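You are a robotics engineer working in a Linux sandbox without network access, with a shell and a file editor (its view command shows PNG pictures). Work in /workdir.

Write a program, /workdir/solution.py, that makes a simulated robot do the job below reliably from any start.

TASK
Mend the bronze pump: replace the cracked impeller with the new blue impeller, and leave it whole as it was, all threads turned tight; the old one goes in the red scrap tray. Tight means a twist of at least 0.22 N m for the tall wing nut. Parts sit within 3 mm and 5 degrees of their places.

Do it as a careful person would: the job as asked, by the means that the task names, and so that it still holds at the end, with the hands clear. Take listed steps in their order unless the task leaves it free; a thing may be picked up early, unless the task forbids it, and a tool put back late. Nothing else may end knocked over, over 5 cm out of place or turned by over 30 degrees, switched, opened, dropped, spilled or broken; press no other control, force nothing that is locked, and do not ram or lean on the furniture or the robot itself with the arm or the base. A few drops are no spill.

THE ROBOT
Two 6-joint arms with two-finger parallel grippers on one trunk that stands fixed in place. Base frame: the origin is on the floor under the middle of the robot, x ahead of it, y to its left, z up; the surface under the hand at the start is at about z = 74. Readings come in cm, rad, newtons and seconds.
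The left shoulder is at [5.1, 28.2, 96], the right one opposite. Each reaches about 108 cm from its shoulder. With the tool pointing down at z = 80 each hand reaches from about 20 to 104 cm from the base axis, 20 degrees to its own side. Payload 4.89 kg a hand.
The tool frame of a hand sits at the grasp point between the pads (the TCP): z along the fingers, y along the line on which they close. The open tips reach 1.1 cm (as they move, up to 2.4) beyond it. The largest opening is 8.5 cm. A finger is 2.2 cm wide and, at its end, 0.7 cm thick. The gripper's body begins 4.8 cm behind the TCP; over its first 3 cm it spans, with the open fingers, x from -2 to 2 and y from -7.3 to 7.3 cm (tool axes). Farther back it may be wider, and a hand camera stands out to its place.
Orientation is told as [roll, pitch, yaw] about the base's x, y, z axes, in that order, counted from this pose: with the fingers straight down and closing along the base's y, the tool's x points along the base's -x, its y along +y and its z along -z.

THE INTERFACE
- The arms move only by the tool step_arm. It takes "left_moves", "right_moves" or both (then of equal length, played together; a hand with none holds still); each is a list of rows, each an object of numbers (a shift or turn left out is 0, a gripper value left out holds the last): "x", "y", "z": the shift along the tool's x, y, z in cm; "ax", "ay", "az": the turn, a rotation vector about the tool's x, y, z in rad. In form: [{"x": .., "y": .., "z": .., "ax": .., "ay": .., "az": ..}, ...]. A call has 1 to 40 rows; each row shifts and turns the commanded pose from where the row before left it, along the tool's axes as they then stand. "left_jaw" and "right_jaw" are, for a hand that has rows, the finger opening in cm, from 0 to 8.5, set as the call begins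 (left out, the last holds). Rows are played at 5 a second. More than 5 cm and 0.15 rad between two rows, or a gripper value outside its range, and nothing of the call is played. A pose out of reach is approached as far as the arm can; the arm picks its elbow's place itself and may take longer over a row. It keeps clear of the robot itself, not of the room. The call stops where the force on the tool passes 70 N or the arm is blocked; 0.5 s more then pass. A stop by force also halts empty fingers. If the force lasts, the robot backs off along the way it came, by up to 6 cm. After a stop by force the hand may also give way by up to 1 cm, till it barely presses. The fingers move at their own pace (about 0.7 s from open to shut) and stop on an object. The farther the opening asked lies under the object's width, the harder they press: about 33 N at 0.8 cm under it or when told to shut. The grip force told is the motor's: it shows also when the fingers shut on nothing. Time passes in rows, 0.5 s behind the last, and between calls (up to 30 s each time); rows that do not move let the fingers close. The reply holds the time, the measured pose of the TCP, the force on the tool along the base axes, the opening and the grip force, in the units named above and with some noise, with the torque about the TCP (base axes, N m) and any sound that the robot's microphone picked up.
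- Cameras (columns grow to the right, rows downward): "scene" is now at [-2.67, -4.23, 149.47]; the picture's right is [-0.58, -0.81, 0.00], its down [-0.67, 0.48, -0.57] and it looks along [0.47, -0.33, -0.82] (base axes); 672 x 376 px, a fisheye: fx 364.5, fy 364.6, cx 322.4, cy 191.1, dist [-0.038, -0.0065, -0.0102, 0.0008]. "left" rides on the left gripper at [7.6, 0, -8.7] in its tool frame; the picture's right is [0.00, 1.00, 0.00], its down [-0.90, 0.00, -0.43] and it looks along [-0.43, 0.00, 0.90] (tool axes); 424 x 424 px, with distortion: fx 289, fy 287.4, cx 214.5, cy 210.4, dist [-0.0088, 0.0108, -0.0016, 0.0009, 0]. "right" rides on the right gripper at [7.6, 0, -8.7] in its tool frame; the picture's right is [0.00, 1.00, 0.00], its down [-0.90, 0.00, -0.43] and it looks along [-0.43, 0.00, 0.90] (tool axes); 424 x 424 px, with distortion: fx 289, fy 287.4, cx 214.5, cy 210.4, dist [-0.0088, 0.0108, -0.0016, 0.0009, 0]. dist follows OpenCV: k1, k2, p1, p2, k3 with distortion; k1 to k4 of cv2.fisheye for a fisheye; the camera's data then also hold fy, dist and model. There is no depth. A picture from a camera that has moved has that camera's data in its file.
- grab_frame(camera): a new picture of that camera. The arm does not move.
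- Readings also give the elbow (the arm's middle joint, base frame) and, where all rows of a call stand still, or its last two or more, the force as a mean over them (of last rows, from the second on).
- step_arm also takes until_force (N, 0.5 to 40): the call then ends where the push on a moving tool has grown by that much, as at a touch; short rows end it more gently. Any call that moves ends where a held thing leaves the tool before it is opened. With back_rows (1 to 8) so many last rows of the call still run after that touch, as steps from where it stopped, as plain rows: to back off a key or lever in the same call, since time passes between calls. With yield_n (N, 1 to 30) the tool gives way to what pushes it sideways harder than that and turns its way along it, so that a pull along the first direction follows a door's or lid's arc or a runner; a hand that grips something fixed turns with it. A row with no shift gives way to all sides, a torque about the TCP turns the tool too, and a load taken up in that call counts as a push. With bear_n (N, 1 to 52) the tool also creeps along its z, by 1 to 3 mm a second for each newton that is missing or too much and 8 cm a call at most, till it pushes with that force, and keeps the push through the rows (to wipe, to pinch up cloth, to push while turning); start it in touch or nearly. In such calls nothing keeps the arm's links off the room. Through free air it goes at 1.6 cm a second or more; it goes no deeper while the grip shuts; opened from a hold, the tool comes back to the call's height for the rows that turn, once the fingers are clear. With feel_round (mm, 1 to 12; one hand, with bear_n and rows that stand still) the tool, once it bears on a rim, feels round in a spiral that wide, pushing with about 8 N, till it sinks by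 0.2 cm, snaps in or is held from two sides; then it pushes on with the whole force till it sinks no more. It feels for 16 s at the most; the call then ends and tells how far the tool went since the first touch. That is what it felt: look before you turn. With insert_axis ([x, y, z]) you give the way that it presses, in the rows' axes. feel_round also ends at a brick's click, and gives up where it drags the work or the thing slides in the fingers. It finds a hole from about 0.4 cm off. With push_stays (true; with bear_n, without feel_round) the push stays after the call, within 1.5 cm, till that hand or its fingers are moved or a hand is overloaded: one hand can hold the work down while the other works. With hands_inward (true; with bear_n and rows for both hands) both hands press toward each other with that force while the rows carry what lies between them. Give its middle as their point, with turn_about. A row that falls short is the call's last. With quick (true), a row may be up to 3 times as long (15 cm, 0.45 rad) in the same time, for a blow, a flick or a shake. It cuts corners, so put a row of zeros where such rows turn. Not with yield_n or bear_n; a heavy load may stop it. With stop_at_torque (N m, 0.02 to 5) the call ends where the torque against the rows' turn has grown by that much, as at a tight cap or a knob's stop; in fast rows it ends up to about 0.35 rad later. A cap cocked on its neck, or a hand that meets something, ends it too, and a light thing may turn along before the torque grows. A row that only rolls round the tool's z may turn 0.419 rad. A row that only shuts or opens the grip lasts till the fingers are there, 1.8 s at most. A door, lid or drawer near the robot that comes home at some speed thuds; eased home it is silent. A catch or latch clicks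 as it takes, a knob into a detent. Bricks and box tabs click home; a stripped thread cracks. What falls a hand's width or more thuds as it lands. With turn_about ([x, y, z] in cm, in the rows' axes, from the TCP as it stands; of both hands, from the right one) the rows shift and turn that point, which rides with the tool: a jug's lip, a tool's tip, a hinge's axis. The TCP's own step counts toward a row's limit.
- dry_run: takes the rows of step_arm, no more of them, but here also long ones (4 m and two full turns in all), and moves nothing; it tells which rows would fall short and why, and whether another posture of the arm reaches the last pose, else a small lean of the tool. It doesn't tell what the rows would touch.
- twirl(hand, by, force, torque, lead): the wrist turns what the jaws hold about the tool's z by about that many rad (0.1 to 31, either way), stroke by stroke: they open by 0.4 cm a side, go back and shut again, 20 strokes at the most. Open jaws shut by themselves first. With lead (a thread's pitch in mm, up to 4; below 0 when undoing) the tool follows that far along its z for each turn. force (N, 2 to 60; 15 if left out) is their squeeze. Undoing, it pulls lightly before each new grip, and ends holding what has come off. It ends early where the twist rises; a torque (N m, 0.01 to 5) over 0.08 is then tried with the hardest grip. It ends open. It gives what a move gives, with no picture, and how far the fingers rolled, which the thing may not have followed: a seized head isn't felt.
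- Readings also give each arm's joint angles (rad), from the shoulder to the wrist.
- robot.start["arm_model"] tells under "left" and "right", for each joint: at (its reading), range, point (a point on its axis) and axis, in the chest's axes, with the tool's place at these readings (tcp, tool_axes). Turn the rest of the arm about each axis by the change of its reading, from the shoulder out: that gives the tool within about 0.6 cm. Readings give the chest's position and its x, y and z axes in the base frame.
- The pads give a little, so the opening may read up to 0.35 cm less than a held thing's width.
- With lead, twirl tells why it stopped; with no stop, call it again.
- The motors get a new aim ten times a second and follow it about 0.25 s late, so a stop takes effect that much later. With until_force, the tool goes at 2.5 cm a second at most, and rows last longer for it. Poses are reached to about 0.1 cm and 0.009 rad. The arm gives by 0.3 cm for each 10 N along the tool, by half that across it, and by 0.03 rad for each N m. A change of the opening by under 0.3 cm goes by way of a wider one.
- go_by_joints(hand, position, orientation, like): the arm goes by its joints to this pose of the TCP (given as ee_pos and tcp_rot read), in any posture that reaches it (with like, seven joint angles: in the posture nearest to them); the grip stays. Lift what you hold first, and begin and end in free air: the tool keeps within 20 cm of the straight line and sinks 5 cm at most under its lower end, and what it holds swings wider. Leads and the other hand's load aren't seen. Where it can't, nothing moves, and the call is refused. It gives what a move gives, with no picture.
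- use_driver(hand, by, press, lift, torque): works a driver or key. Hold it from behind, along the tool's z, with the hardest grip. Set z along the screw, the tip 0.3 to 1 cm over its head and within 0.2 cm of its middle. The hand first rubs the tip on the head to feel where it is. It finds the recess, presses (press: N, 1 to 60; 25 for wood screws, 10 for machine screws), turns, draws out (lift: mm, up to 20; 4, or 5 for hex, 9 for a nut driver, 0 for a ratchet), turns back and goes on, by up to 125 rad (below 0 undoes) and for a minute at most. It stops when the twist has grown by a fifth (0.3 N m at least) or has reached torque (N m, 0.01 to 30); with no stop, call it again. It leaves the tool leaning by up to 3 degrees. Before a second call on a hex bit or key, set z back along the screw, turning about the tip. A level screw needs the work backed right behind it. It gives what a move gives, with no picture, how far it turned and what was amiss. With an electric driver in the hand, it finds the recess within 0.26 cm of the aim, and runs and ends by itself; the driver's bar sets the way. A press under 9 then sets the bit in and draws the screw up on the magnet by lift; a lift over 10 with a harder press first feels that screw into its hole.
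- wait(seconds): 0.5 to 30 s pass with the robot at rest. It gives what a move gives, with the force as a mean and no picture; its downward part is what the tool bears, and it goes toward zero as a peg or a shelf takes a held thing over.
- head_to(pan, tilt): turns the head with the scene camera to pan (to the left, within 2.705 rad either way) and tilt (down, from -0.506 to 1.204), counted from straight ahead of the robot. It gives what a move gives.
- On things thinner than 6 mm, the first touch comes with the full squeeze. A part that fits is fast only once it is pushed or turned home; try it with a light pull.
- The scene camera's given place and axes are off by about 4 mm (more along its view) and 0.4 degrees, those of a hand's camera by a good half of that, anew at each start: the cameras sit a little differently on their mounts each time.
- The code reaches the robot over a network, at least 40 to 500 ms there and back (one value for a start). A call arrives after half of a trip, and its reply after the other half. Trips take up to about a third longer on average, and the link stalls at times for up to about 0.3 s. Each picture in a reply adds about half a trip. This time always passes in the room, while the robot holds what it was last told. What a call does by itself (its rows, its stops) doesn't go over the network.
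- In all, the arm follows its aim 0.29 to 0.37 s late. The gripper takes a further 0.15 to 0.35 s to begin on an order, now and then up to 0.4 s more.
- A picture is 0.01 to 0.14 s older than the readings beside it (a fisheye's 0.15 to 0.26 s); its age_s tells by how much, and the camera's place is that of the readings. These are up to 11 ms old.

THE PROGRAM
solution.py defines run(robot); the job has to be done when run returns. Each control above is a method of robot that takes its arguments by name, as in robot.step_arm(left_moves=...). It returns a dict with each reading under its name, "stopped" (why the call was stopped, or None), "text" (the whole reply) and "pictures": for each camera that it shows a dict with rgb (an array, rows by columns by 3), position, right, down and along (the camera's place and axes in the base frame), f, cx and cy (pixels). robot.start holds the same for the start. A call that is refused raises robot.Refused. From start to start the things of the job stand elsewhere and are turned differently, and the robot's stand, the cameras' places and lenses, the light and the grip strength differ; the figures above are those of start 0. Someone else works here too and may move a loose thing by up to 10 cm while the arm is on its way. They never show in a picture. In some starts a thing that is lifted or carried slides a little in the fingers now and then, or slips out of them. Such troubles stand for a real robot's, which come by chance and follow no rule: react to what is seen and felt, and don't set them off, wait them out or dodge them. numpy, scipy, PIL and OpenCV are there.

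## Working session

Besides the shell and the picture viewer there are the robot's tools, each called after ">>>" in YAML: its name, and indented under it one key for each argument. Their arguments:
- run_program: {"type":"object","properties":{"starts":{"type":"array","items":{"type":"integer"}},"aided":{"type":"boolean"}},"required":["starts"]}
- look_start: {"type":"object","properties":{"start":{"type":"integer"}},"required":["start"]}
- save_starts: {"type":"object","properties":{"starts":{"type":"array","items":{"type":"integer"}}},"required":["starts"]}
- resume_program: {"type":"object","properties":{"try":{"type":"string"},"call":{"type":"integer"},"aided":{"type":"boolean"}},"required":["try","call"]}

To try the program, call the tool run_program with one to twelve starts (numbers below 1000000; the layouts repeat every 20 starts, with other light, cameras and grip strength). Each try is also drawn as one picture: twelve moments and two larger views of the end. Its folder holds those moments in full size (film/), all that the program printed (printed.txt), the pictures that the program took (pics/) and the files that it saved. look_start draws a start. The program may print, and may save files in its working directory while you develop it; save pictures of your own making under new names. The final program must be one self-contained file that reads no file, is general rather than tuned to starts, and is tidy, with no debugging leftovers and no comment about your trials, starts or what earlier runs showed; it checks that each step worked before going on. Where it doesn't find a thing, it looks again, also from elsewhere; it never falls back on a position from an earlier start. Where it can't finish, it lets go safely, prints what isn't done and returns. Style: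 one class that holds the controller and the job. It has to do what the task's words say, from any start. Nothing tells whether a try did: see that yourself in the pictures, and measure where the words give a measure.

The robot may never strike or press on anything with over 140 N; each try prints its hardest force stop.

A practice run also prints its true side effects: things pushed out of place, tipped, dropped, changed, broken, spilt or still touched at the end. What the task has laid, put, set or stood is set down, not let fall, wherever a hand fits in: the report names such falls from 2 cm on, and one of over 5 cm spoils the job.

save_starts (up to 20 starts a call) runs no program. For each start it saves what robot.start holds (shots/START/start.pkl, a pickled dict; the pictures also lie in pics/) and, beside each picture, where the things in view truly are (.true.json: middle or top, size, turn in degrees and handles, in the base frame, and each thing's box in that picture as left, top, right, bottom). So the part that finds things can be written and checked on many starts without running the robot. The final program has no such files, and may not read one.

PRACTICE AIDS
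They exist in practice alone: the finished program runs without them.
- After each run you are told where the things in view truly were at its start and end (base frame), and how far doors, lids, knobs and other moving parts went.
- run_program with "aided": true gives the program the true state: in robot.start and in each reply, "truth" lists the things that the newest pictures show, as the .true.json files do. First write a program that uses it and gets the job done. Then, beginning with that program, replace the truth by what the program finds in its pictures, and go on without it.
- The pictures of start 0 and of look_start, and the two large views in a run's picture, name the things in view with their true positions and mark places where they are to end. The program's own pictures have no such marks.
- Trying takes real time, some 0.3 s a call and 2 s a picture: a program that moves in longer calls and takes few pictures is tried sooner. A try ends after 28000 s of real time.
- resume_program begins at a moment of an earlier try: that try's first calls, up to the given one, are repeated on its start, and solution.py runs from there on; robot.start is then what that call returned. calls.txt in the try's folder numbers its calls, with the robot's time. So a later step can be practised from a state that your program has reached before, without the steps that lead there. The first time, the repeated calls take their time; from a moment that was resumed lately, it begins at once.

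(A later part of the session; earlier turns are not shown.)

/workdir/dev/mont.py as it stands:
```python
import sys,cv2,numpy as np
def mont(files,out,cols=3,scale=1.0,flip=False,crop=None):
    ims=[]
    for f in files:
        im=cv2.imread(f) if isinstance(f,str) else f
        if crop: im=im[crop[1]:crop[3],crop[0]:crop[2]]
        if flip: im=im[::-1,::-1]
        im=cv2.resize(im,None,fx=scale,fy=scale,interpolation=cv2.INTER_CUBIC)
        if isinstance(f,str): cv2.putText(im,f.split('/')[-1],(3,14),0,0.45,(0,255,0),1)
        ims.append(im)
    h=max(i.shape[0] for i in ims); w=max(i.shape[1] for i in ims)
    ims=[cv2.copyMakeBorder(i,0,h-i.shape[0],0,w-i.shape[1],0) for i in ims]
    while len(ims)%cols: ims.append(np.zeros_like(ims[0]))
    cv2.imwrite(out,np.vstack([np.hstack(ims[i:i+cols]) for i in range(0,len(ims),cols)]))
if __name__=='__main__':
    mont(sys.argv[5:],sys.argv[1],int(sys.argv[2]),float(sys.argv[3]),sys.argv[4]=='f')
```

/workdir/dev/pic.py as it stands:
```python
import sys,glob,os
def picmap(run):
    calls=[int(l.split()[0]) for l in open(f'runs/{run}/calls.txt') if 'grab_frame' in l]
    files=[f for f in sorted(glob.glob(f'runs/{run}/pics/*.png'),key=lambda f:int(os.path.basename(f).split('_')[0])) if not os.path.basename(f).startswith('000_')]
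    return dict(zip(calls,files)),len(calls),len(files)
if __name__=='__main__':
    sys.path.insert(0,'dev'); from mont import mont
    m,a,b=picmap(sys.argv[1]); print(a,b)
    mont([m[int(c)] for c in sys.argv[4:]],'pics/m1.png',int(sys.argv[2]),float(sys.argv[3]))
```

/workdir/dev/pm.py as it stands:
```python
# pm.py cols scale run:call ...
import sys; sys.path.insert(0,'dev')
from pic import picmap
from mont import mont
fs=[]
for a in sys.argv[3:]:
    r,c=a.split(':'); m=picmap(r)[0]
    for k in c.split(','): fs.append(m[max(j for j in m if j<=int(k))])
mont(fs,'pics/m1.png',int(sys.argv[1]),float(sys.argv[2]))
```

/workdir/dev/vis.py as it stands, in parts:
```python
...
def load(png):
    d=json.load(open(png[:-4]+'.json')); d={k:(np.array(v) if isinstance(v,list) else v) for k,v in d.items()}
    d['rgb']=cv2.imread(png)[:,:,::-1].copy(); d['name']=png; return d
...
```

>>> run_program:
  starts: [100,101,102,103,104,105,106,107,108,109,110,111]

```text
start 100: the program ran to its end; ended at 1043 s after 385 calls; force stops 0; side effects: none; picture: runs/026_start100/film.png
truly, at the start (base frame, cm): blue impeller middle [57.2, -11.4, 75.8], turned 144.0 degrees; brass cover middle [61.7, 4.0, 81.5], turned -90.0 degrees; tall wing nut middle [61.7, 8.6, 82.5], turned -90.0 degrees; tall wing nut middle [61.7, -0.6, 82.5], turned -90.0 degrees; red scrap tray top [62.7, -23.5, 74.4], turned -90.0 degrees; bronze pump body middle [61.7, 4.0, 78.0], turned -90.0 degrees; blue towel middle [62.7, -42.8, 75.5], its own corners [[64.5, -36.0, 74.2], [67.7, -43.8, 74.1], [61.1, -51.6, 74.1], [50.4, -45.2, 74.1]], 27% lying open; red scrap tray middle [62.7, -23.5, 75.6], turned -90.0 degrees; leaflet middle [83.6, 9.0, 87.3], turned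 -92.0 degrees; red wiper middle [69.0, -65.8, 75.5], its own corners [[63.2, -56.5, 74.1], [63.8, -65.7, 74.1], [75.8, -70.0, 74.1], [70.8, -59.1, 74.3]], 27% lying open
truly, at the end (base frame, cm): blue impeller middle [61.7, 4.1, 80.0], turned 150.0 degrees; brass cover middle [61.7, 4.1, 81.5], turned -90.0 degrees; tall wing nut middle [61.7, 8.7, 82.5], turned -44.0 degrees; tall wing nut middle [61.7, -0.5, 82.5], turned 149.0 degrees; cracked impeller middle [62.9, -23.4, 76.2], turned -90.0 degrees; red scrap tray top [62.7, -23.5, 74.4], turned -90.0 degrees
While trying to take off the cover: the cover slipped out of the fingers
While trying to fit the new impeller: the hand didn't get to [61.7  4.1 87.1 -0.  -0.   0. ]: it fell short
The first wing nut holds a twist of 0.39 N m.
The second wing nut holds a twist of 0.42 N m.
The pump is mended.
t 1042.8 calls 385 cpu 72

start 101: the program ran to its end; ended at 791 s after 291 calls; force stops 0; side effects: none; picture: runs/026_start101/film.png
truly, at the start (base frame, cm): blue impeller middle [50.9, -7.5, 75.8], turned -139.0 degrees; brass cover middle [61.7, 14.0, 81.5], turned -90.0 degrees; tall wing nut middle [61.7, 18.6, 82.5], turned -90.0 degrees; tall wing nut middle [61.7, 9.4, 82.5], turned -90.0 degrees; red scrap tray top [62.7, -13.5, 74.4], turned -90.0 degrees; red scrap tray middle [62.7, -13.5, 75.6], turned -90.0 degrees; blue towel middle [62.7, -32.8, 75.5], its own corners [[64.5, -26.0, 74.2], [67.7, -33.8, 74.1], [61.1, -41.6, 74.1], [50.4, -35.2, 74.1]], 27% lying open; bronze pump body middle [61.7, 14.0, 78.0], turned -90.0 degrees; leaflet middle [91.7, 2.6, 87.3], turned -91.0 degrees; red wiper middle [69.0, -55.8, 75.5], its own corners [[63.2,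 -46.5, 74.1], [63.8, -55.7, 74.1], [75.8, -60.0, 74.1], [70.8, -49.1, 74.3]], 27% lying open
truly, at the end (base frame, cm): brass cover middle [61.8, 14.1, 81.5], turned -90.0 degrees; tall wing nut middle [61.8, 18.7, 82.5], turned -32.0 degrees; tall wing nut middle [61.8, 9.5, 82.5], turned -32.0 degrees; cracked impeller middle [63.0, -13.5, 76.2], turned -90.0 degrees; red scrap tray top [62.7, -13.5, 74.4], turned -90.0 degrees
The first wing nut holds a twist of 0.39 N m.
The second wing nut holds a twist of 0.45 N m.
The pump is mended.
t 790.8 calls 291 cpu 17

start 102: the program ran to its end; ended at 847 s after 304 calls; force stops 0; side effects: none; picture: runs/026_start102/film.png
truly, at the start (base frame, cm): blue impeller middle [77.5, 11.1, 75.8], turned 87.0 degrees; brass cover middle [66.7, 14.0, 81.5], turned -90.0 degrees; tall wing nut middle [66.7, 18.6, 82.5], turned -90.0 degrees; tall wing nut middle [66.7, 9.4, 82.5], turned -90.0 degrees; red scrap tray top [67.7, -13.5, 74.4], turned -90.0 degrees; bronze pump body middle [66.7, 14.0, 78.0], turned -90.0 degrees; red scrap tray middle [67.7, -13.5, 75.6], turned -90.0 degrees; blue towel middle [67.7, -32.8, 75.5], its own corners [[69.5, -26.0, 74.2], [72.7, -33.8, 74.1], [66.1, -41.6, 74.1], [55.4, -35.2, 74.1]], 27% lying open; leaflet middle [96.1, 11.3, 87.3], turned -96.0 degrees
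truly, at the end (base frame, cm): brass cover middle [66.7, 13.9, 81.5], turned -90.0 degrees; tall wing nut middle [66.7, 18.6, 82.5], turned -44.0 degrees; tall wing nut middle [66.7, 9.4, 82.5], turned -28.0 degrees; cracked impeller middle [67.8, -13.6, 76.2], turned -90.0 degrees; red scrap tray top [67.7, -13.5, 74.4], turned -90.0 degrees
The first wing nut holds a twist of 0.38 N m.
The second wing nut holds a twist of 0.39 N m.
The pump is mended.
t 846.5 calls 304 cpu 19

start 103: the program ran to its end; ended at 884 s after 324 calls; force stops 0; side effects: none; picture: runs/026_start103/film.png
truly, at the start (base frame, cm): blue impeller middle [68.2, -5.8, 75.8], turned -75.0 degrees; brass cover middle [71.7, 9.0, 81.5], turned -90.0 degrees; tall wing nut middle [71.7, 13.6, 82.5], turned -90.0 degrees; tall wing nut middle [71.7, 4.4, 82.5], turned -90.0 degrees; red scrap tray top [72.7, -18.5, 74.4], turned -90.0 degrees; red scrap tray middle [72.7, -18.5, 75.6], turned -90.0 degrees; bronze pump body middle [71.7, 9.0, 78.0], turned -90.0 degrees; blue towel middle [72.7, -37.8, 75.5], its own corners [[74.5, -31.0, 74.2], [77.7, -38.8, 74.1], [71.1, -46.6, 74.1], [60.4, -40.2, 74.1]], 27% lying open
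truly, at the end (base frame, cm): blue impeller middle [71.7, 9.0, 80.0], turned -90.0 degrees; brass cover middle [71.6, 9.0, 81.5], turned -90.0 degrees; tall wing nut middle [71.7, 13.6, 82.5], turned -28.0 degrees; tall wing nut middle [71.6, 4.4, 82.5], turned -26.0 degrees; cracked impeller middle [72.8, -18.4, 76.2], turned -90.0 degrees; red scrap tray top [72.7, -18.5, 74.4], turned -90.0 degrees
While trying to take off the cover: the cover slipped out of the fingers
The first wing nut holds a twist of 0.39 N m.
The second wing nut holds a twist of 0.40 N m.
The pump is mended.
t 883.9 calls 324 cpu 92

start 104: the program ran to its end; ended at 850 s after 304 calls; force stops 0; side effects: none; picture: runs/026_start104/film.png
truly, at the start (base frame, cm): blue impeller middle [46.7, -1.8, 75.8], turned 120.0 degrees; brass cover middle [66.7, 9.0, 81.5], turned -90.0 degrees; tall wing nut middle [66.7, 13.6, 82.5], turned -90.0 degrees; tall wing nut middle [66.7, 4.4, 82.5], turned -90.0 degrees; red scrap tray top [67.7, -18.5, 74.4], turned -90.0 degrees; red scrap tray middle [67.7, -18.5, 75.6], turned -90.0 degrees; blue towel middle [67.7, -37.8, 75.5], its own corners [[69.5, -31.0, 74.2], [72.7, -38.8, 74.1], [66.1, -46.6, 74.1], [55.4, -40.2, 74.1]], 27% lying open; bronze pump body middle [66.7, 9.0, 78.0], turned -90.0 degrees; leaflet middle [89.1, 21.8, 87.3], turned -89.0 degrees; red wiper middle [74.0, -60.8, 75.5], its own corners [[68.2, -51.5, 74.1], [68.8, -60.7, 74.1], [80.8, -65.0, 74.1], [75.8, -54.1, 74.3]], 27% lying open
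truly, at the end (base frame, cm): blue impeller middle [66.8, 9.0, 80.0], turned 151.0 degrees; brass cover middle [66.7, 9.0, 81.5], turned -90.0 degrees; tall wing nut middle [66.7, 13.5, 82.5], turned -29.0 degrees; tall wing nut middle [66.7, 4.3, 82.5], turned -46.0 degrees; cracked impeller middle [67.9, -18.6, 76.2], turned -90.0 degrees; red scrap tray top [67.7, -18.5, 74.4], turned -90.0 degrees
The first wing nut holds a twist of 0.39 N m.
The second wing nut holds a twist of 0.40 N m.
The pump is mended.
t 850.1 calls 304 cpu 39

start 105: the program ran to its end; ended at 817 s after 301 calls; force stops 0; side effects: none; picture: runs/026_start105/film.png
truly, at the start (base frame, cm): blue impeller middle [64.8, -1.7, 75.8], turned -176.0 degrees; brass cover middle [56.7, 14.0, 81.5], turned -90.0 degrees; tall wing nut middle [56.7, 18.6, 82.5], turned -90.0 degrees; tall wing nut middle [56.7, 9.4, 82.5], turned -90.0 degrees; red scrap tray top [57.7, -13.5, 74.4], turned -90.0 degrees; red scrap tray middle [57.7, -13.5, 75.6], turned -90.0 degrees; blue towel middle [57.7, -32.8, 75.5], its own corners [[59.5, -26.0, 74.2], [62.7, -33.8, 74.1], [56.1, -41.6, 74.1], [45.4, -35.2, 74.1]], 27% lying open; bronze pump body middle [56.7, 14.0, 78.0], turned -90.0 degrees; leaflet middle [85.2, 25.9, 87.3], turned -84.0 degrees
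truly, at the end (base frame, cm): brass cover middle [56.7, 14.0, 81.5], turned -90.0 degrees; tall wing nut middle [56.7, 18.6, 82.5], turned -28.0 degrees; tall wing nut middle [56.7, 9.4, 82.5], turned -31.0 degrees; cracked impeller middle [57.7, -13.5, 76.2], turned -90.0 degrees; red scrap tray top [57.7, -13.5, 74.4], turned -90.0 degrees
The first wing nut holds a twist of 0.37 N m.
The second wing nut holds a twist of 0.37 N m.
The pump is mended.
t 817.2 calls 301 cpu 17

start 106: the program ran to its end; ended at 824 s after 288 calls; force stops 0; side effects: none; picture: runs/026_start106/film.png
truly, at the start (base frame, cm): blue impeller middle [77.8, -16.1, 75.8], turned 22.0 degrees; brass cover middle [71.7, -1.0, 81.5], turned -90.0 degrees; tall wing nut middle [71.7, 3.6, 82.5], turned -90.0 degrees; tall wing nut middle [71.7, -5.6, 82.5], turned -90.0 degrees; red scrap tray top [72.7, -28.5, 74.4], turned -90.0 degrees; bronze pump body middle [71.7, -1.0, 78.0], turned -90.0 degrees; red scrap tray middle [72.7, -28.5, 75.6], turned -90.0 degrees; blue towel middle [72.7, -47.8, 75.5], its own corners [[74.5, -41.0, 74.2], [77.7, -48.8, 74.1], [71.1, -56.6, 74.1], [60.4, -50.2, 74.1]], 27% lying open
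truly, at the end (base frame, cm): blue impeller middle [71.6, -1.0, 80.0], turned 30.0 degrees; brass cover middle [71.6, -1.0, 81.5], turned -90.0 degrees; tall wing nut middle [71.6, 3.6, 82.5], turned -44.0 degrees; tall wing nut middle [71.6, -5.6, 82.5], turned -31.0 degrees; cracked impeller middle [72.8, -28.5, 76.2], turned -90.0 degrees; red scrap tray top [72.7, -28.5, 74.4], turned -90.0 degrees
The first wing nut holds a twist of 0.42 N m.
The second wing nut holds a twist of 0.39 N m.
The pump is mended.
t 824.3 calls 288 cpu 17

start 107: the program ran to its end; ended at 757 s after 294 calls; force stops 0; side effects: none; picture: runs/026_start107/film.png
truly, at the start (base frame, cm): blue impeller middle [55.0, -4.4, 75.8], turned 84.0 degrees; brass cover middle [66.7, 4.0, 81.5], turned -90.0 degrees; tall wing nut middle [66.7, 8.6, 82.5], turned -90.0 degrees; tall wing nut middle [66.7, -0.6, 82.5], turned -90.0 degrees; red scrap tray top [67.7, -23.5, 74.4], turned -90.0 degrees; red scrap tray middle [67.7, -23.5, 75.6], turned -90.0 degrees; bronze pump body middle [66.7, 4.0, 78.0], turned -90.0 degrees; leaflet middle [85.8, 12.5, 87.3], turned -91.0 degrees; blue towel middle [67.7, -42.8, 75.5], its own corners [[69.5, -36.0, 74.2], [72.7, -43.8, 74.1], [66.1, -51.6, 74.1], [55.4, -45.2, 74.1]], 27% lying open
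truly, at the end (base frame, cm): blue impeller middle [66.7, 4.1, 80.0], turned 97.0 degrees; brass cover middle [66.6, 4.0, 81.5], turned -90.0 degrees; tall wing nut middle [66.7, 8.7, 82.5], turned -28.0 degrees; tall wing nut middle [66.6, -0.5, 82.5], turned -31.0 degrees; cracked impeller middle [67.9, -23.6, 76.2], turned -90.0 degrees; red scrap tray top [67.7, -23.5, 74.4], turned -90.0 degrees
The first wing nut holds a twist of 0.40 N m.
The second wing nut holds a twist of 0.39 N m.
The pump is mended.
t 757.2 calls 294 cpu 17

start 108: the program ran to its end; ended at 858 s after 295 calls; force stops 0; side effects: none; picture: runs/026_start108/film.png
truly, at the start (base frame, cm): blue impeller middle [55.6, 0.3, 75.8], turned -67.0 degrees; brass cover middle [66.7, 9.0, 81.5], turned -90.0 degrees; tall wing nut middle [66.7, 13.6, 82.5], turned -90.0 degrees; tall wing nut middle [66.7, 4.4, 82.5], turned -90.0 degrees; red scrap tray top [67.7, -18.5, 74.4], turned -90.0 degrees; red scrap tray middle [67.7, -18.5, 75.6], turned -90.0 degrees; blue towel middle [67.7, -37.8, 75.5], its own corners [[69.5, -31.0, 74.2], [72.7, -38.8, 74.1], [66.1, -46.6, 74.1], [55.4, -40.2, 74.1]], 27% lying open; bronze pump body middle [66.7, 9.0, 78.0], turned -90.0 degrees
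truly, at the end (base frame, cm): brass cover middle [66.7, 9.0, 81.5], turned -90.0 degrees; tall wing nut middle [66.7, 13.6, 82.5], turned -32.0 degrees; tall wing nut middle [66.7, 4.4, 82.5], turned -29.0 degrees; cracked impeller middle [68.0, -18.6, 76.2], turned -90.0 degrees; red scrap tray top [67.7, -18.5, 74.4], turned -90.0 degrees
The first wing nut holds a twist of 0.40 N m.
The second wing nut holds a twist of 0.37 N m.
The pump is mended.
t 857.5 calls 295 cpu 17

start 109: the program ran to its end; ended at 834 s after 295 calls; force stops 0; side effects: none; picture: runs/026_start109/film.png
truly, at the start (base frame, cm): blue impeller middle [51.0, -6.6, 75.8], turned 136.0 degrees; brass cover middle [71.7, 4.0, 81.5], turned -90.0 degrees; tall wing nut middle [71.7, 8.6, 82.5], turned -90.0 degrees; tall wing nut middle [71.7, -0.6, 82.5], turned -90.0 degrees; red scrap tray top [76.0, -14.6, 74.4], turned 34.0 degrees; blue towel middle [72.7, -42.8, 75.5], its own corners [[74.5, -36.0, 74.2], [77.7, -43.8, 74.1], [71.1, -51.6, 74.1], [60.4, -45.2, 74.1]], 27% lying open; red scrap tray middle [76.0, -14.6, 75.6], turned 34.0 degrees; bronze pump body middle [71.7, 4.0, 78.0], turned -90.0 degrees
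truly, at the end (base frame, cm): brass cover middle [71.6, 4.0, 81.5], turned -90.0 degrees; tall wing nut middle [71.7, 8.6, 82.5], turned -32.0 degrees; tall wing nut middle [71.6, -0.6, 82.5], turned -30.0 degrees; cracked impeller middle [75.9, -14.4, 76.2], turned -90.0 degrees; red scrap tray top [76.0, -14.6, 74.4], turned 34.0 degrees
The first wing nut holds a twist of 0.41 N m.
The second wing nut holds a twist of 0.45 N m.
The pump is mended.
t 833.6 calls 295 cpu 17

start 110: the program ran to its end; ended at 784 s after 297 calls; force stops 0; side effects: none; picture: runs/026_start110/film.png
truly, at the start (base frame, cm): blue impeller middle [66.5, -1.2, 75.8], turned -44.0 degrees; brass cover middle [66.7, 14.0, 81.5], turned -90.0 degrees; tall wing nut middle [66.7, 18.6, 82.5], turned -90.0 degrees; tall wing nut middle [66.7, 9.4, 82.5], turned -90.0 degrees; red scrap tray top [67.7, -13.5, 74.4], turned -90.0 degrees; red scrap tray middle [67.7, -13.5, 75.6], turned -90.0 degrees; bronze pump body middle [66.7, 14.0, 78.0], turned -90.0 degrees; blue towel middle [67.7, -32.8, 75.5], its own corners [[69.5, -26.0, 74.2], [72.7, -33.8, 74.1], [66.1, -41.6, 74.1], [55.4, -35.2, 74.1]], 27% lying open; leaflet middle [95.5, 24.2, 87.3], turned -91.0 degrees
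truly, at the end (base frame, cm): brass cover middle [66.7, 14.0, 81.5], turned -90.0 degrees; tall wing nut middle [66.7, 18.6, 82.5], turned -31.0 degrees; tall wing nut middle [66.7, 9.4, 82.5], turned -32.0 degrees; cracked impeller middle [68.0, -13.5, 76.2], turned -89.0 degrees; red scrap tray top [67.7, -13.5, 74.4], turned -90.0 degrees
The first wing nut holds a twist of 0.47 N m.
The second wing nut holds a twist of 0.44 N m.
The pump is mended.
t 783.6 calls 297 cpu 15

start 111: the program ran to its end; ended at 815 s after 300 calls; force stops 0; side effects: none; picture: runs/026_start111/film.png
truly, at the start (base frame, cm): blue impeller middle [70.6, 5.4, 75.8], turned -66.0 degrees; brass cover middle [66.7, 19.0, 81.5], turned -90.0 degrees; tall wing nut middle [66.7, 23.6, 82.5], turned -90.0 degrees; tall wing nut middle [66.7, 14.4, 82.5], turned -90.0 degrees; red scrap tray top [55.8, -1.2, 74.4], turned -110.0 degrees; red scrap tray middle [55.8, -1.2, 75.6], turned -110.0 degrees; blue towel middle [67.7, -27.8, 75.5], its own corners [[69.5, -21.0, 74.2], [72.7, -28.8, 74.1], [66.1, -36.6, 74.1], [55.4, -30.2, 74.1]], 27% lying open; bronze pump body middle [66.7, 19.0, 78.0], turned -90.0 degrees
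truly, at the end (base frame, cm): brass cover middle [66.7, 19.1, 81.5], turned -90.0 degrees; tall wing nut middle [66.7, 23.7, 82.5], turned -28.0 degrees; tall wing nut middle [66.7, 14.5, 82.5], turned -28.0 degrees; cracked impeller middle [55.7, -1.3, 76.2], turned -90.0 degrees; red scrap tray top [55.8, -1.2, 74.4], turned -110.0 degrees
The first wing nut holds a twist of 0.38 N m.
The second wing nut holds a twist of 0.38 N m.
The pump is mended.
t 814.6 calls 300 cpu 16
```

```bash
cd /workdir; n=$(grep -n "===== fit the new" runs/026_start107/log.txt | cut -d: -f1); sed -n "$n,+48p" runs/026_start107/log.txt | grep -v "> locate\|> inspect\|< inspect" | sed -e 's/, /,/g' -e 's/  */ /g' | cut -c1-170; echo; n=$(grep -n "fell short" runs/026_start100/log.txt | cut -d: -f1); sed -n "$((n-14)),+30p" runs/026_start100/log.txt | grep -v "> locate\|> inspect\|< inspect" | sed -e 's/, /,/g' -e 's/  */ /g' | cut -c1-170
```

```text
 142 363.2 ===== fit the new impeller
 142 363.2 > pick new impeller pump
 143 366.1 play 10 3.6 [54.74,-4.07,83.45,-0.002,0.005,0.0] F [-0.3,0.9,0.2] Mz 0.02 w 3.56 g 0.0 
 144 366.1 q new impeller 0.75 [54.981,-4.326,74.075] pic 144 
 144 366.1 > reach_round new impeller 
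 145 367.9 play 4 3.6 [54.94,-4.45,81.91,-0.002,-0.002,-0.107] F [0.1,-1.3,-0.1] Mz 0.0 w 3.56 g 0.0 
 146 370.4 play 9 None {'until_force': 4} [54.92,-4.14,78.98,0.005,0.0,-0.099] F [0.8,0.0,0.1] Mz -0.02 w 3.56 g 0.1 
 147 370.4 q new impeller 0.76 [55.013,-4.315,74.075] pic 147 
 148 371.7 play 2 None [55.01,-4.32,78.98,-0.003,-0.002,-0.109] F [0.3,0.4,0.3] Mz 0.02 w 3.56 g 0.1 
 149 373.8 play 4 0.5 [55.01,-4.32,78.98,-0.003,-0.002,-0.106] F [0.1,-0.1,-0.1] Mz -0.01 w 2.22 g 33.4 
 149 373.8 > lift
 150 375.1 play 3 None [55.02,-4.23,79.72,-0.003,-0.002,-0.106] F [-0.3,0.5,0.3] Mz 0.02 w 2.22 g 32.4 
 150 375.1 < lift True
 150 375.1 > offer 
 151 377.9 play 10 None [66.7,3.86,86.97,-0.002,-0.002,-0.005] F [-0.5,0.7,-0.9] Mz -0.01 w 2.22 g 32.3 
 152 377.9 hold before new impeller 
 152 377.9 q new impeller 0.75 [66.6,3.893,82.11] pic 152 
 152 377.9 q new impeller 0.74 [66.642,3.894,82.065] pic 152 
 152 377.9 hold after False 
 152 377.9 q pump 0.82 [66.651,4.086,74.075] pic 152 
 153 379.3 play 2 None [66.68,4.09,87.03,-0.001,-0.002,-0.082] F [0.7,-0.2,-0.5] Mz -0.01 w 2.22 g 32.8 
 154 384.6 play 23 None {'until_force': 5} [66.73,4.08,83.19,-0.004,-0.002,-0.091] F [-0.6,-0.7,-0.3] Mz 0.02 w 2.22 g 32.8 stopped in row 23 (right hand): the force on t
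 155 387.9 play 13 None {'bear_n': 12} [66.78,4.04,83.11,-0.002,-0.005,-0.087] F [-3.6,-2.9,12.0] Mz 0.11 w 2.18 g 32.8 
 155 387.9 > release 
 156 390.2 play 4 3.6 [66.78,4.04,83.11,-0.002,-0.004,-0.091] F [-0.1,-0.2,0.1] Mz 0.02 w 3.61 g 0.0 
 157 391.5 play 3 None [66.76,4.05,86.63,-0.002,-0.004,-0.091] F [-1.3,0.1,0.5] Mz 0.0 w 3.61 g 0.1 
 158 391.5 q new impeller 0.76 [66.692,4.112,78.275] pic 158 
 158 391.5 ===== put the cover back
 158 391.5 > pick cover pump
 159 394.3 play 9 4.6 [51.4,7.13,82.44,-0.002,0.0,-0.003] F [0.5,-0.1,-0.4] Mz 0.0 w 4.63 g 0.0 
 160 394.3 q cover 0.91 [51.551,7.094,74.075] pic 160 
 160 394.3 > reach_round cover 
 161 395.8 play 3 4.6 [51.41,7.15,80.04,-0.002,0.0,0.005] F [-1.3,1.0,0.5] Mz -0.02 w 4.63 g 0.0 
 162 398.3 play 9 None {'until_force': 4} [51.56,6.95,77.21,-0.002,0.0,-0.004] F [-0.6,-0.1,-0.1] Mz 0.03 w 4.63 g 0.1 
 163 398.3 q cover 0.86 [51.583,7.097,74.075] pic 163 
 164 399.6 play 2 None [51.53,7.12,77.11,-0.002,0.0,-0.004] F [0.0,0.1,0.3] Mz -0.01 w 4.63 g 0.0 
 165 401.5 play 4 1.8 [51.52,7.1,77.11,0.007,0.0,-0.004] F [-0.6,-0.7,1.2] Mz -0.04 w 3.31 g 33.1 
 165 401.5 > lift
 166 402.8 play 3 None [51.52,7.09,77.92,0.007,0.0,-0.004] F [1.3,0.2,-3.0] Mz -0.01 w 3.31 g 33.1 
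 166 402.8 < lift True
 166 402.8 > offer 
 167 405.6 play 10 None [66.76,4.27,85.72,0.0,0.002,-0.058] F [0.0,-0.4,-1.5] Mz -0.01 w 3.31 g 32.9 
 168 405.6 hold before cover 

 194 507.6 > offer 
 195 510.8 play 11 None [61.75,4.18,86.92,-0.004,0.0,-0.002] F [0.3,0.0,-1.0] Mz -0.01 w 2.2 g 41.0 
 196 510.8 hold before new impeller 
 196 510.8 q new impeller 0.75 [61.693,4.298,82.1] pic 196 
 196 510.8 q new impeller 0.76 [61.764,4.306,82.032] pic 196 
 196 510.8 hold after False 
 196 510.8 q pump 0.83 [61.677,4.174,74.023] pic 196 
 197 513.5 play 23 None {'until_force': 5} [61.8,4.22,86.08,-0.005,0.0,-0.002] F [-0.8,-0.3,-0.6] Mz 0.02 w 2.2 g 40.9 stopped in row 7 (right hand): the force on the too
 198 517.0 play 13 None {'bear_n': 12} [61.81,4.14,85.26,-0.012,-0.004,0.002] F [-1.3,-3.3,1.8] Mz 0.05 w 2.2 g 40.7 
 199 520.4 play 13 None {'bear_n': 12} [61.73,4.11,83.61,-0.01,-0.005,0.003] F [-3.9,-4.5,8.4] Mz 0.03 w 2.2 g 40.9 
 200 523.9 play 13 None {'bear_n': 18} [61.75,4.07,83.05,-0.003,-0.003,0.01] F [-3.0,-3.5,16.0] Mz 0.15 w 2.2 g 41.2 
 200 523.9 > release 
 201 526.3 play 4 3.6 [61.75,4.07,83.06,-0.003,-0.003,0.01] F [-0.1,-0.2,0.2] Mz 0.0 w 3.65 g 0.1 
 202 527.8 play 3 None [61.72,4.07,86.17,-0.001,-0.004,0.002] F [-0.5,-0.7,-1.0] Mz 0.02 w 3.65 g 0.0 
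 202 527.8 !!!!! the hand didn't get to [61.7 4.1 87.1 -0. -0. 0. ]: it fell short
 202 527.8 > recover
 203 529.8 play 4 4.95 [61.72,4.07,86.16,-0.003,-0.004,0.002] F [-0.2,0.5,0.3] Mz -0.01 w 4.96 g 0.0 
 204 533.0 play 12 None {'until_force': 10} [61.61,4.09,91.18,-0.003,-0.004,0.002] F [-0.1,-0.6,0.4] Mz -0.03 w 4.96 g 0.0 
 204 533.0 > pick new impeller pump
 205 534.6 play 4 3.6 [61.64,4.24,87.39,-0.005,0.0,0.002] F [0.1,-0.1,-0.2] Mz 0.01 w 3.63 g 0.2 
 206 534.6 q pump 0.84 [61.693,4.143,74.023] pic 206 
 206 534.6 q new impeller 0.74 [61.741,4.163,78.223] pic 206 
 206 534.6 > reach_round new impeller 
 207 536.8 play 3 3.6 [61.77,4.22,86.2,0.003,-0.003,0.0] F [-0.3,0.2,-0.2] Mz -0.02 w 3.63 g 0.0 
 208 539.4 play 9 None {'until_force': 4} [61.74,4.1,83.29,-0.002,0.007,0.002] F [0.8,-0.1,-0.7] Mz -0.01 w 3.63 g 0.1 
 209 539.4 q new impeller 0.74 [61.728,4.159,78.223] pic 209 
 210 541.1 play 2 None [61.73,4.11,83.09,0.005,-0.004,-0.008] F [-0.2,-0.7,0.8] Mz -0.01 w 3.63 g 0.1 
 211 543.4 play 4 0.5 [61.72,4.09,83.1,0.004,-0.004,-0.008] F [0.4,-1.4,0.8] Mz 0.03 w 2.21 g 41.3 
```

```bash
cd /workdir && python3 - <<'EOF'
import pickle,numpy as np,glob
for r in sorted(glob.glob('runs/026_start*')):
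    s=pickle.load(open(r+'/snap.pkl','rb')); e=s[max(s)]['things']; y=lambda m:round(float(np.degrees(np.arctan2(m[1,0],m[0,0]))),1)
    ks=sorted(s); print(r,'pump',y(e[0][0]),'old seat',y(e[4][1]),'new seat',y(e[5][1]),e[5][1][:3,3].round(2),'cover',y(e[3][1]),e[3][1][:3,3].round(2))
EOF
python3 dev/pm.py 3 1 026_start107:147,152,158,168; grep -n "impeller" runs/026_start107/log.txt | tail -3; ls runs/026_start107/film; grep -h "new impeller.*err" runs/017_start*/log.txt | awk '$7 ~ /\[/ ' | tail -0; for r in runs/017_start*; do grep -A3 "> release" $r/log.txt | grep "q new imp" | tail -1 | sed -e 's/.*err/err/' ; done
```

```text
runs/026_start100 pump 90.2 old seat -0.9 new seat -60.8 [ 0.06 -0.02  4.2 ] cover 0.1 [0.01 0.01 6.6 ]
runs/026_start101 pump 90.0 old seat -1.0 new seat -61.1 [-0.05 -0.04  4.2 ] cover -0.4 [ 0.07 -0.02  6.6 ]
runs/026_start102 pump 90.0 old seat -0.9 new seat -60.5 [ 0.01 -0.02  4.2 ] cover -0.3 [-0.05 -0.03  6.6 ]
runs/026_start103 pump 89.8 old seat -1.0 new seat -61.3 [-0.03 -0.04  4.2 ] cover 0.4 [ 0.02 -0.    6.6 ]
runs/026_start104 pump 90.1 old seat -1.0 new seat -0.6 [ 0.07 -0.04  4.2 ] cover 0.4 [0.02 0.02 6.6 ]
runs/026_start105 pump 89.9 old seat -0.8 new seat -64.8 [-0.05 -0.03  4.2 ] cover -0.4 [-0.07 -0.01  6.6 ]
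runs/026_start106 pump 89.9 old seat -0.9 new seat -61.1 [ 0.03 -0.04  4.2 ] cover -0.3 [ 0.05 -0.04  6.6 ]
runs/026_start107 pump 89.8 old seat -0.9 new seat -54.4 [ 0.03 -0.04  4.2 ] cover 0.2 [-0.03  0.04  6.6 ]
runs/026_start108 pump 89.8 old seat -0.9 new seat -60.8 [ 0.05 -0.    4.2 ] cover -0.1 [ 0.02 -0.01  6.6 ]
runs/026_start109 pump 90.3 old seat -1.0 new seat -60.9 [ 0.   -0.05  4.2 ] cover -0.2 [0.06 0.03 6.6 ]
runs/026_start110 pump 90.0 old seat -0.8 new seat -61.4 [-0.04 -0.07  4.2 ] cover 0.2 [-0.07 -0.01  6.6 ]
runs/026_start111 pump 89.9 old seat -0.8 new seat -60.1 [ 0.01 -0.06  4.2 ] cover -0.1 [ 0.04 -0.02  6.6 ]
246: 152  377.9    q new impeller 0.75 [66.6, 3.893, 82.11] pic 152 
247: 152  377.9    q new impeller 0.74 [66.642, 3.894, 82.065] pic 152 
256: 158  391.5    q new impeller 0.76 [66.692, 4.112, 78.275] pic 158 
00_0s.png
01_26s.png
02_66s.png
03_97s.png
04_128s.png
05_169s.png
06_247s.png
07_304s.png
08_379s.png
09_470s.png
10_651s.png
11_757s.png
```

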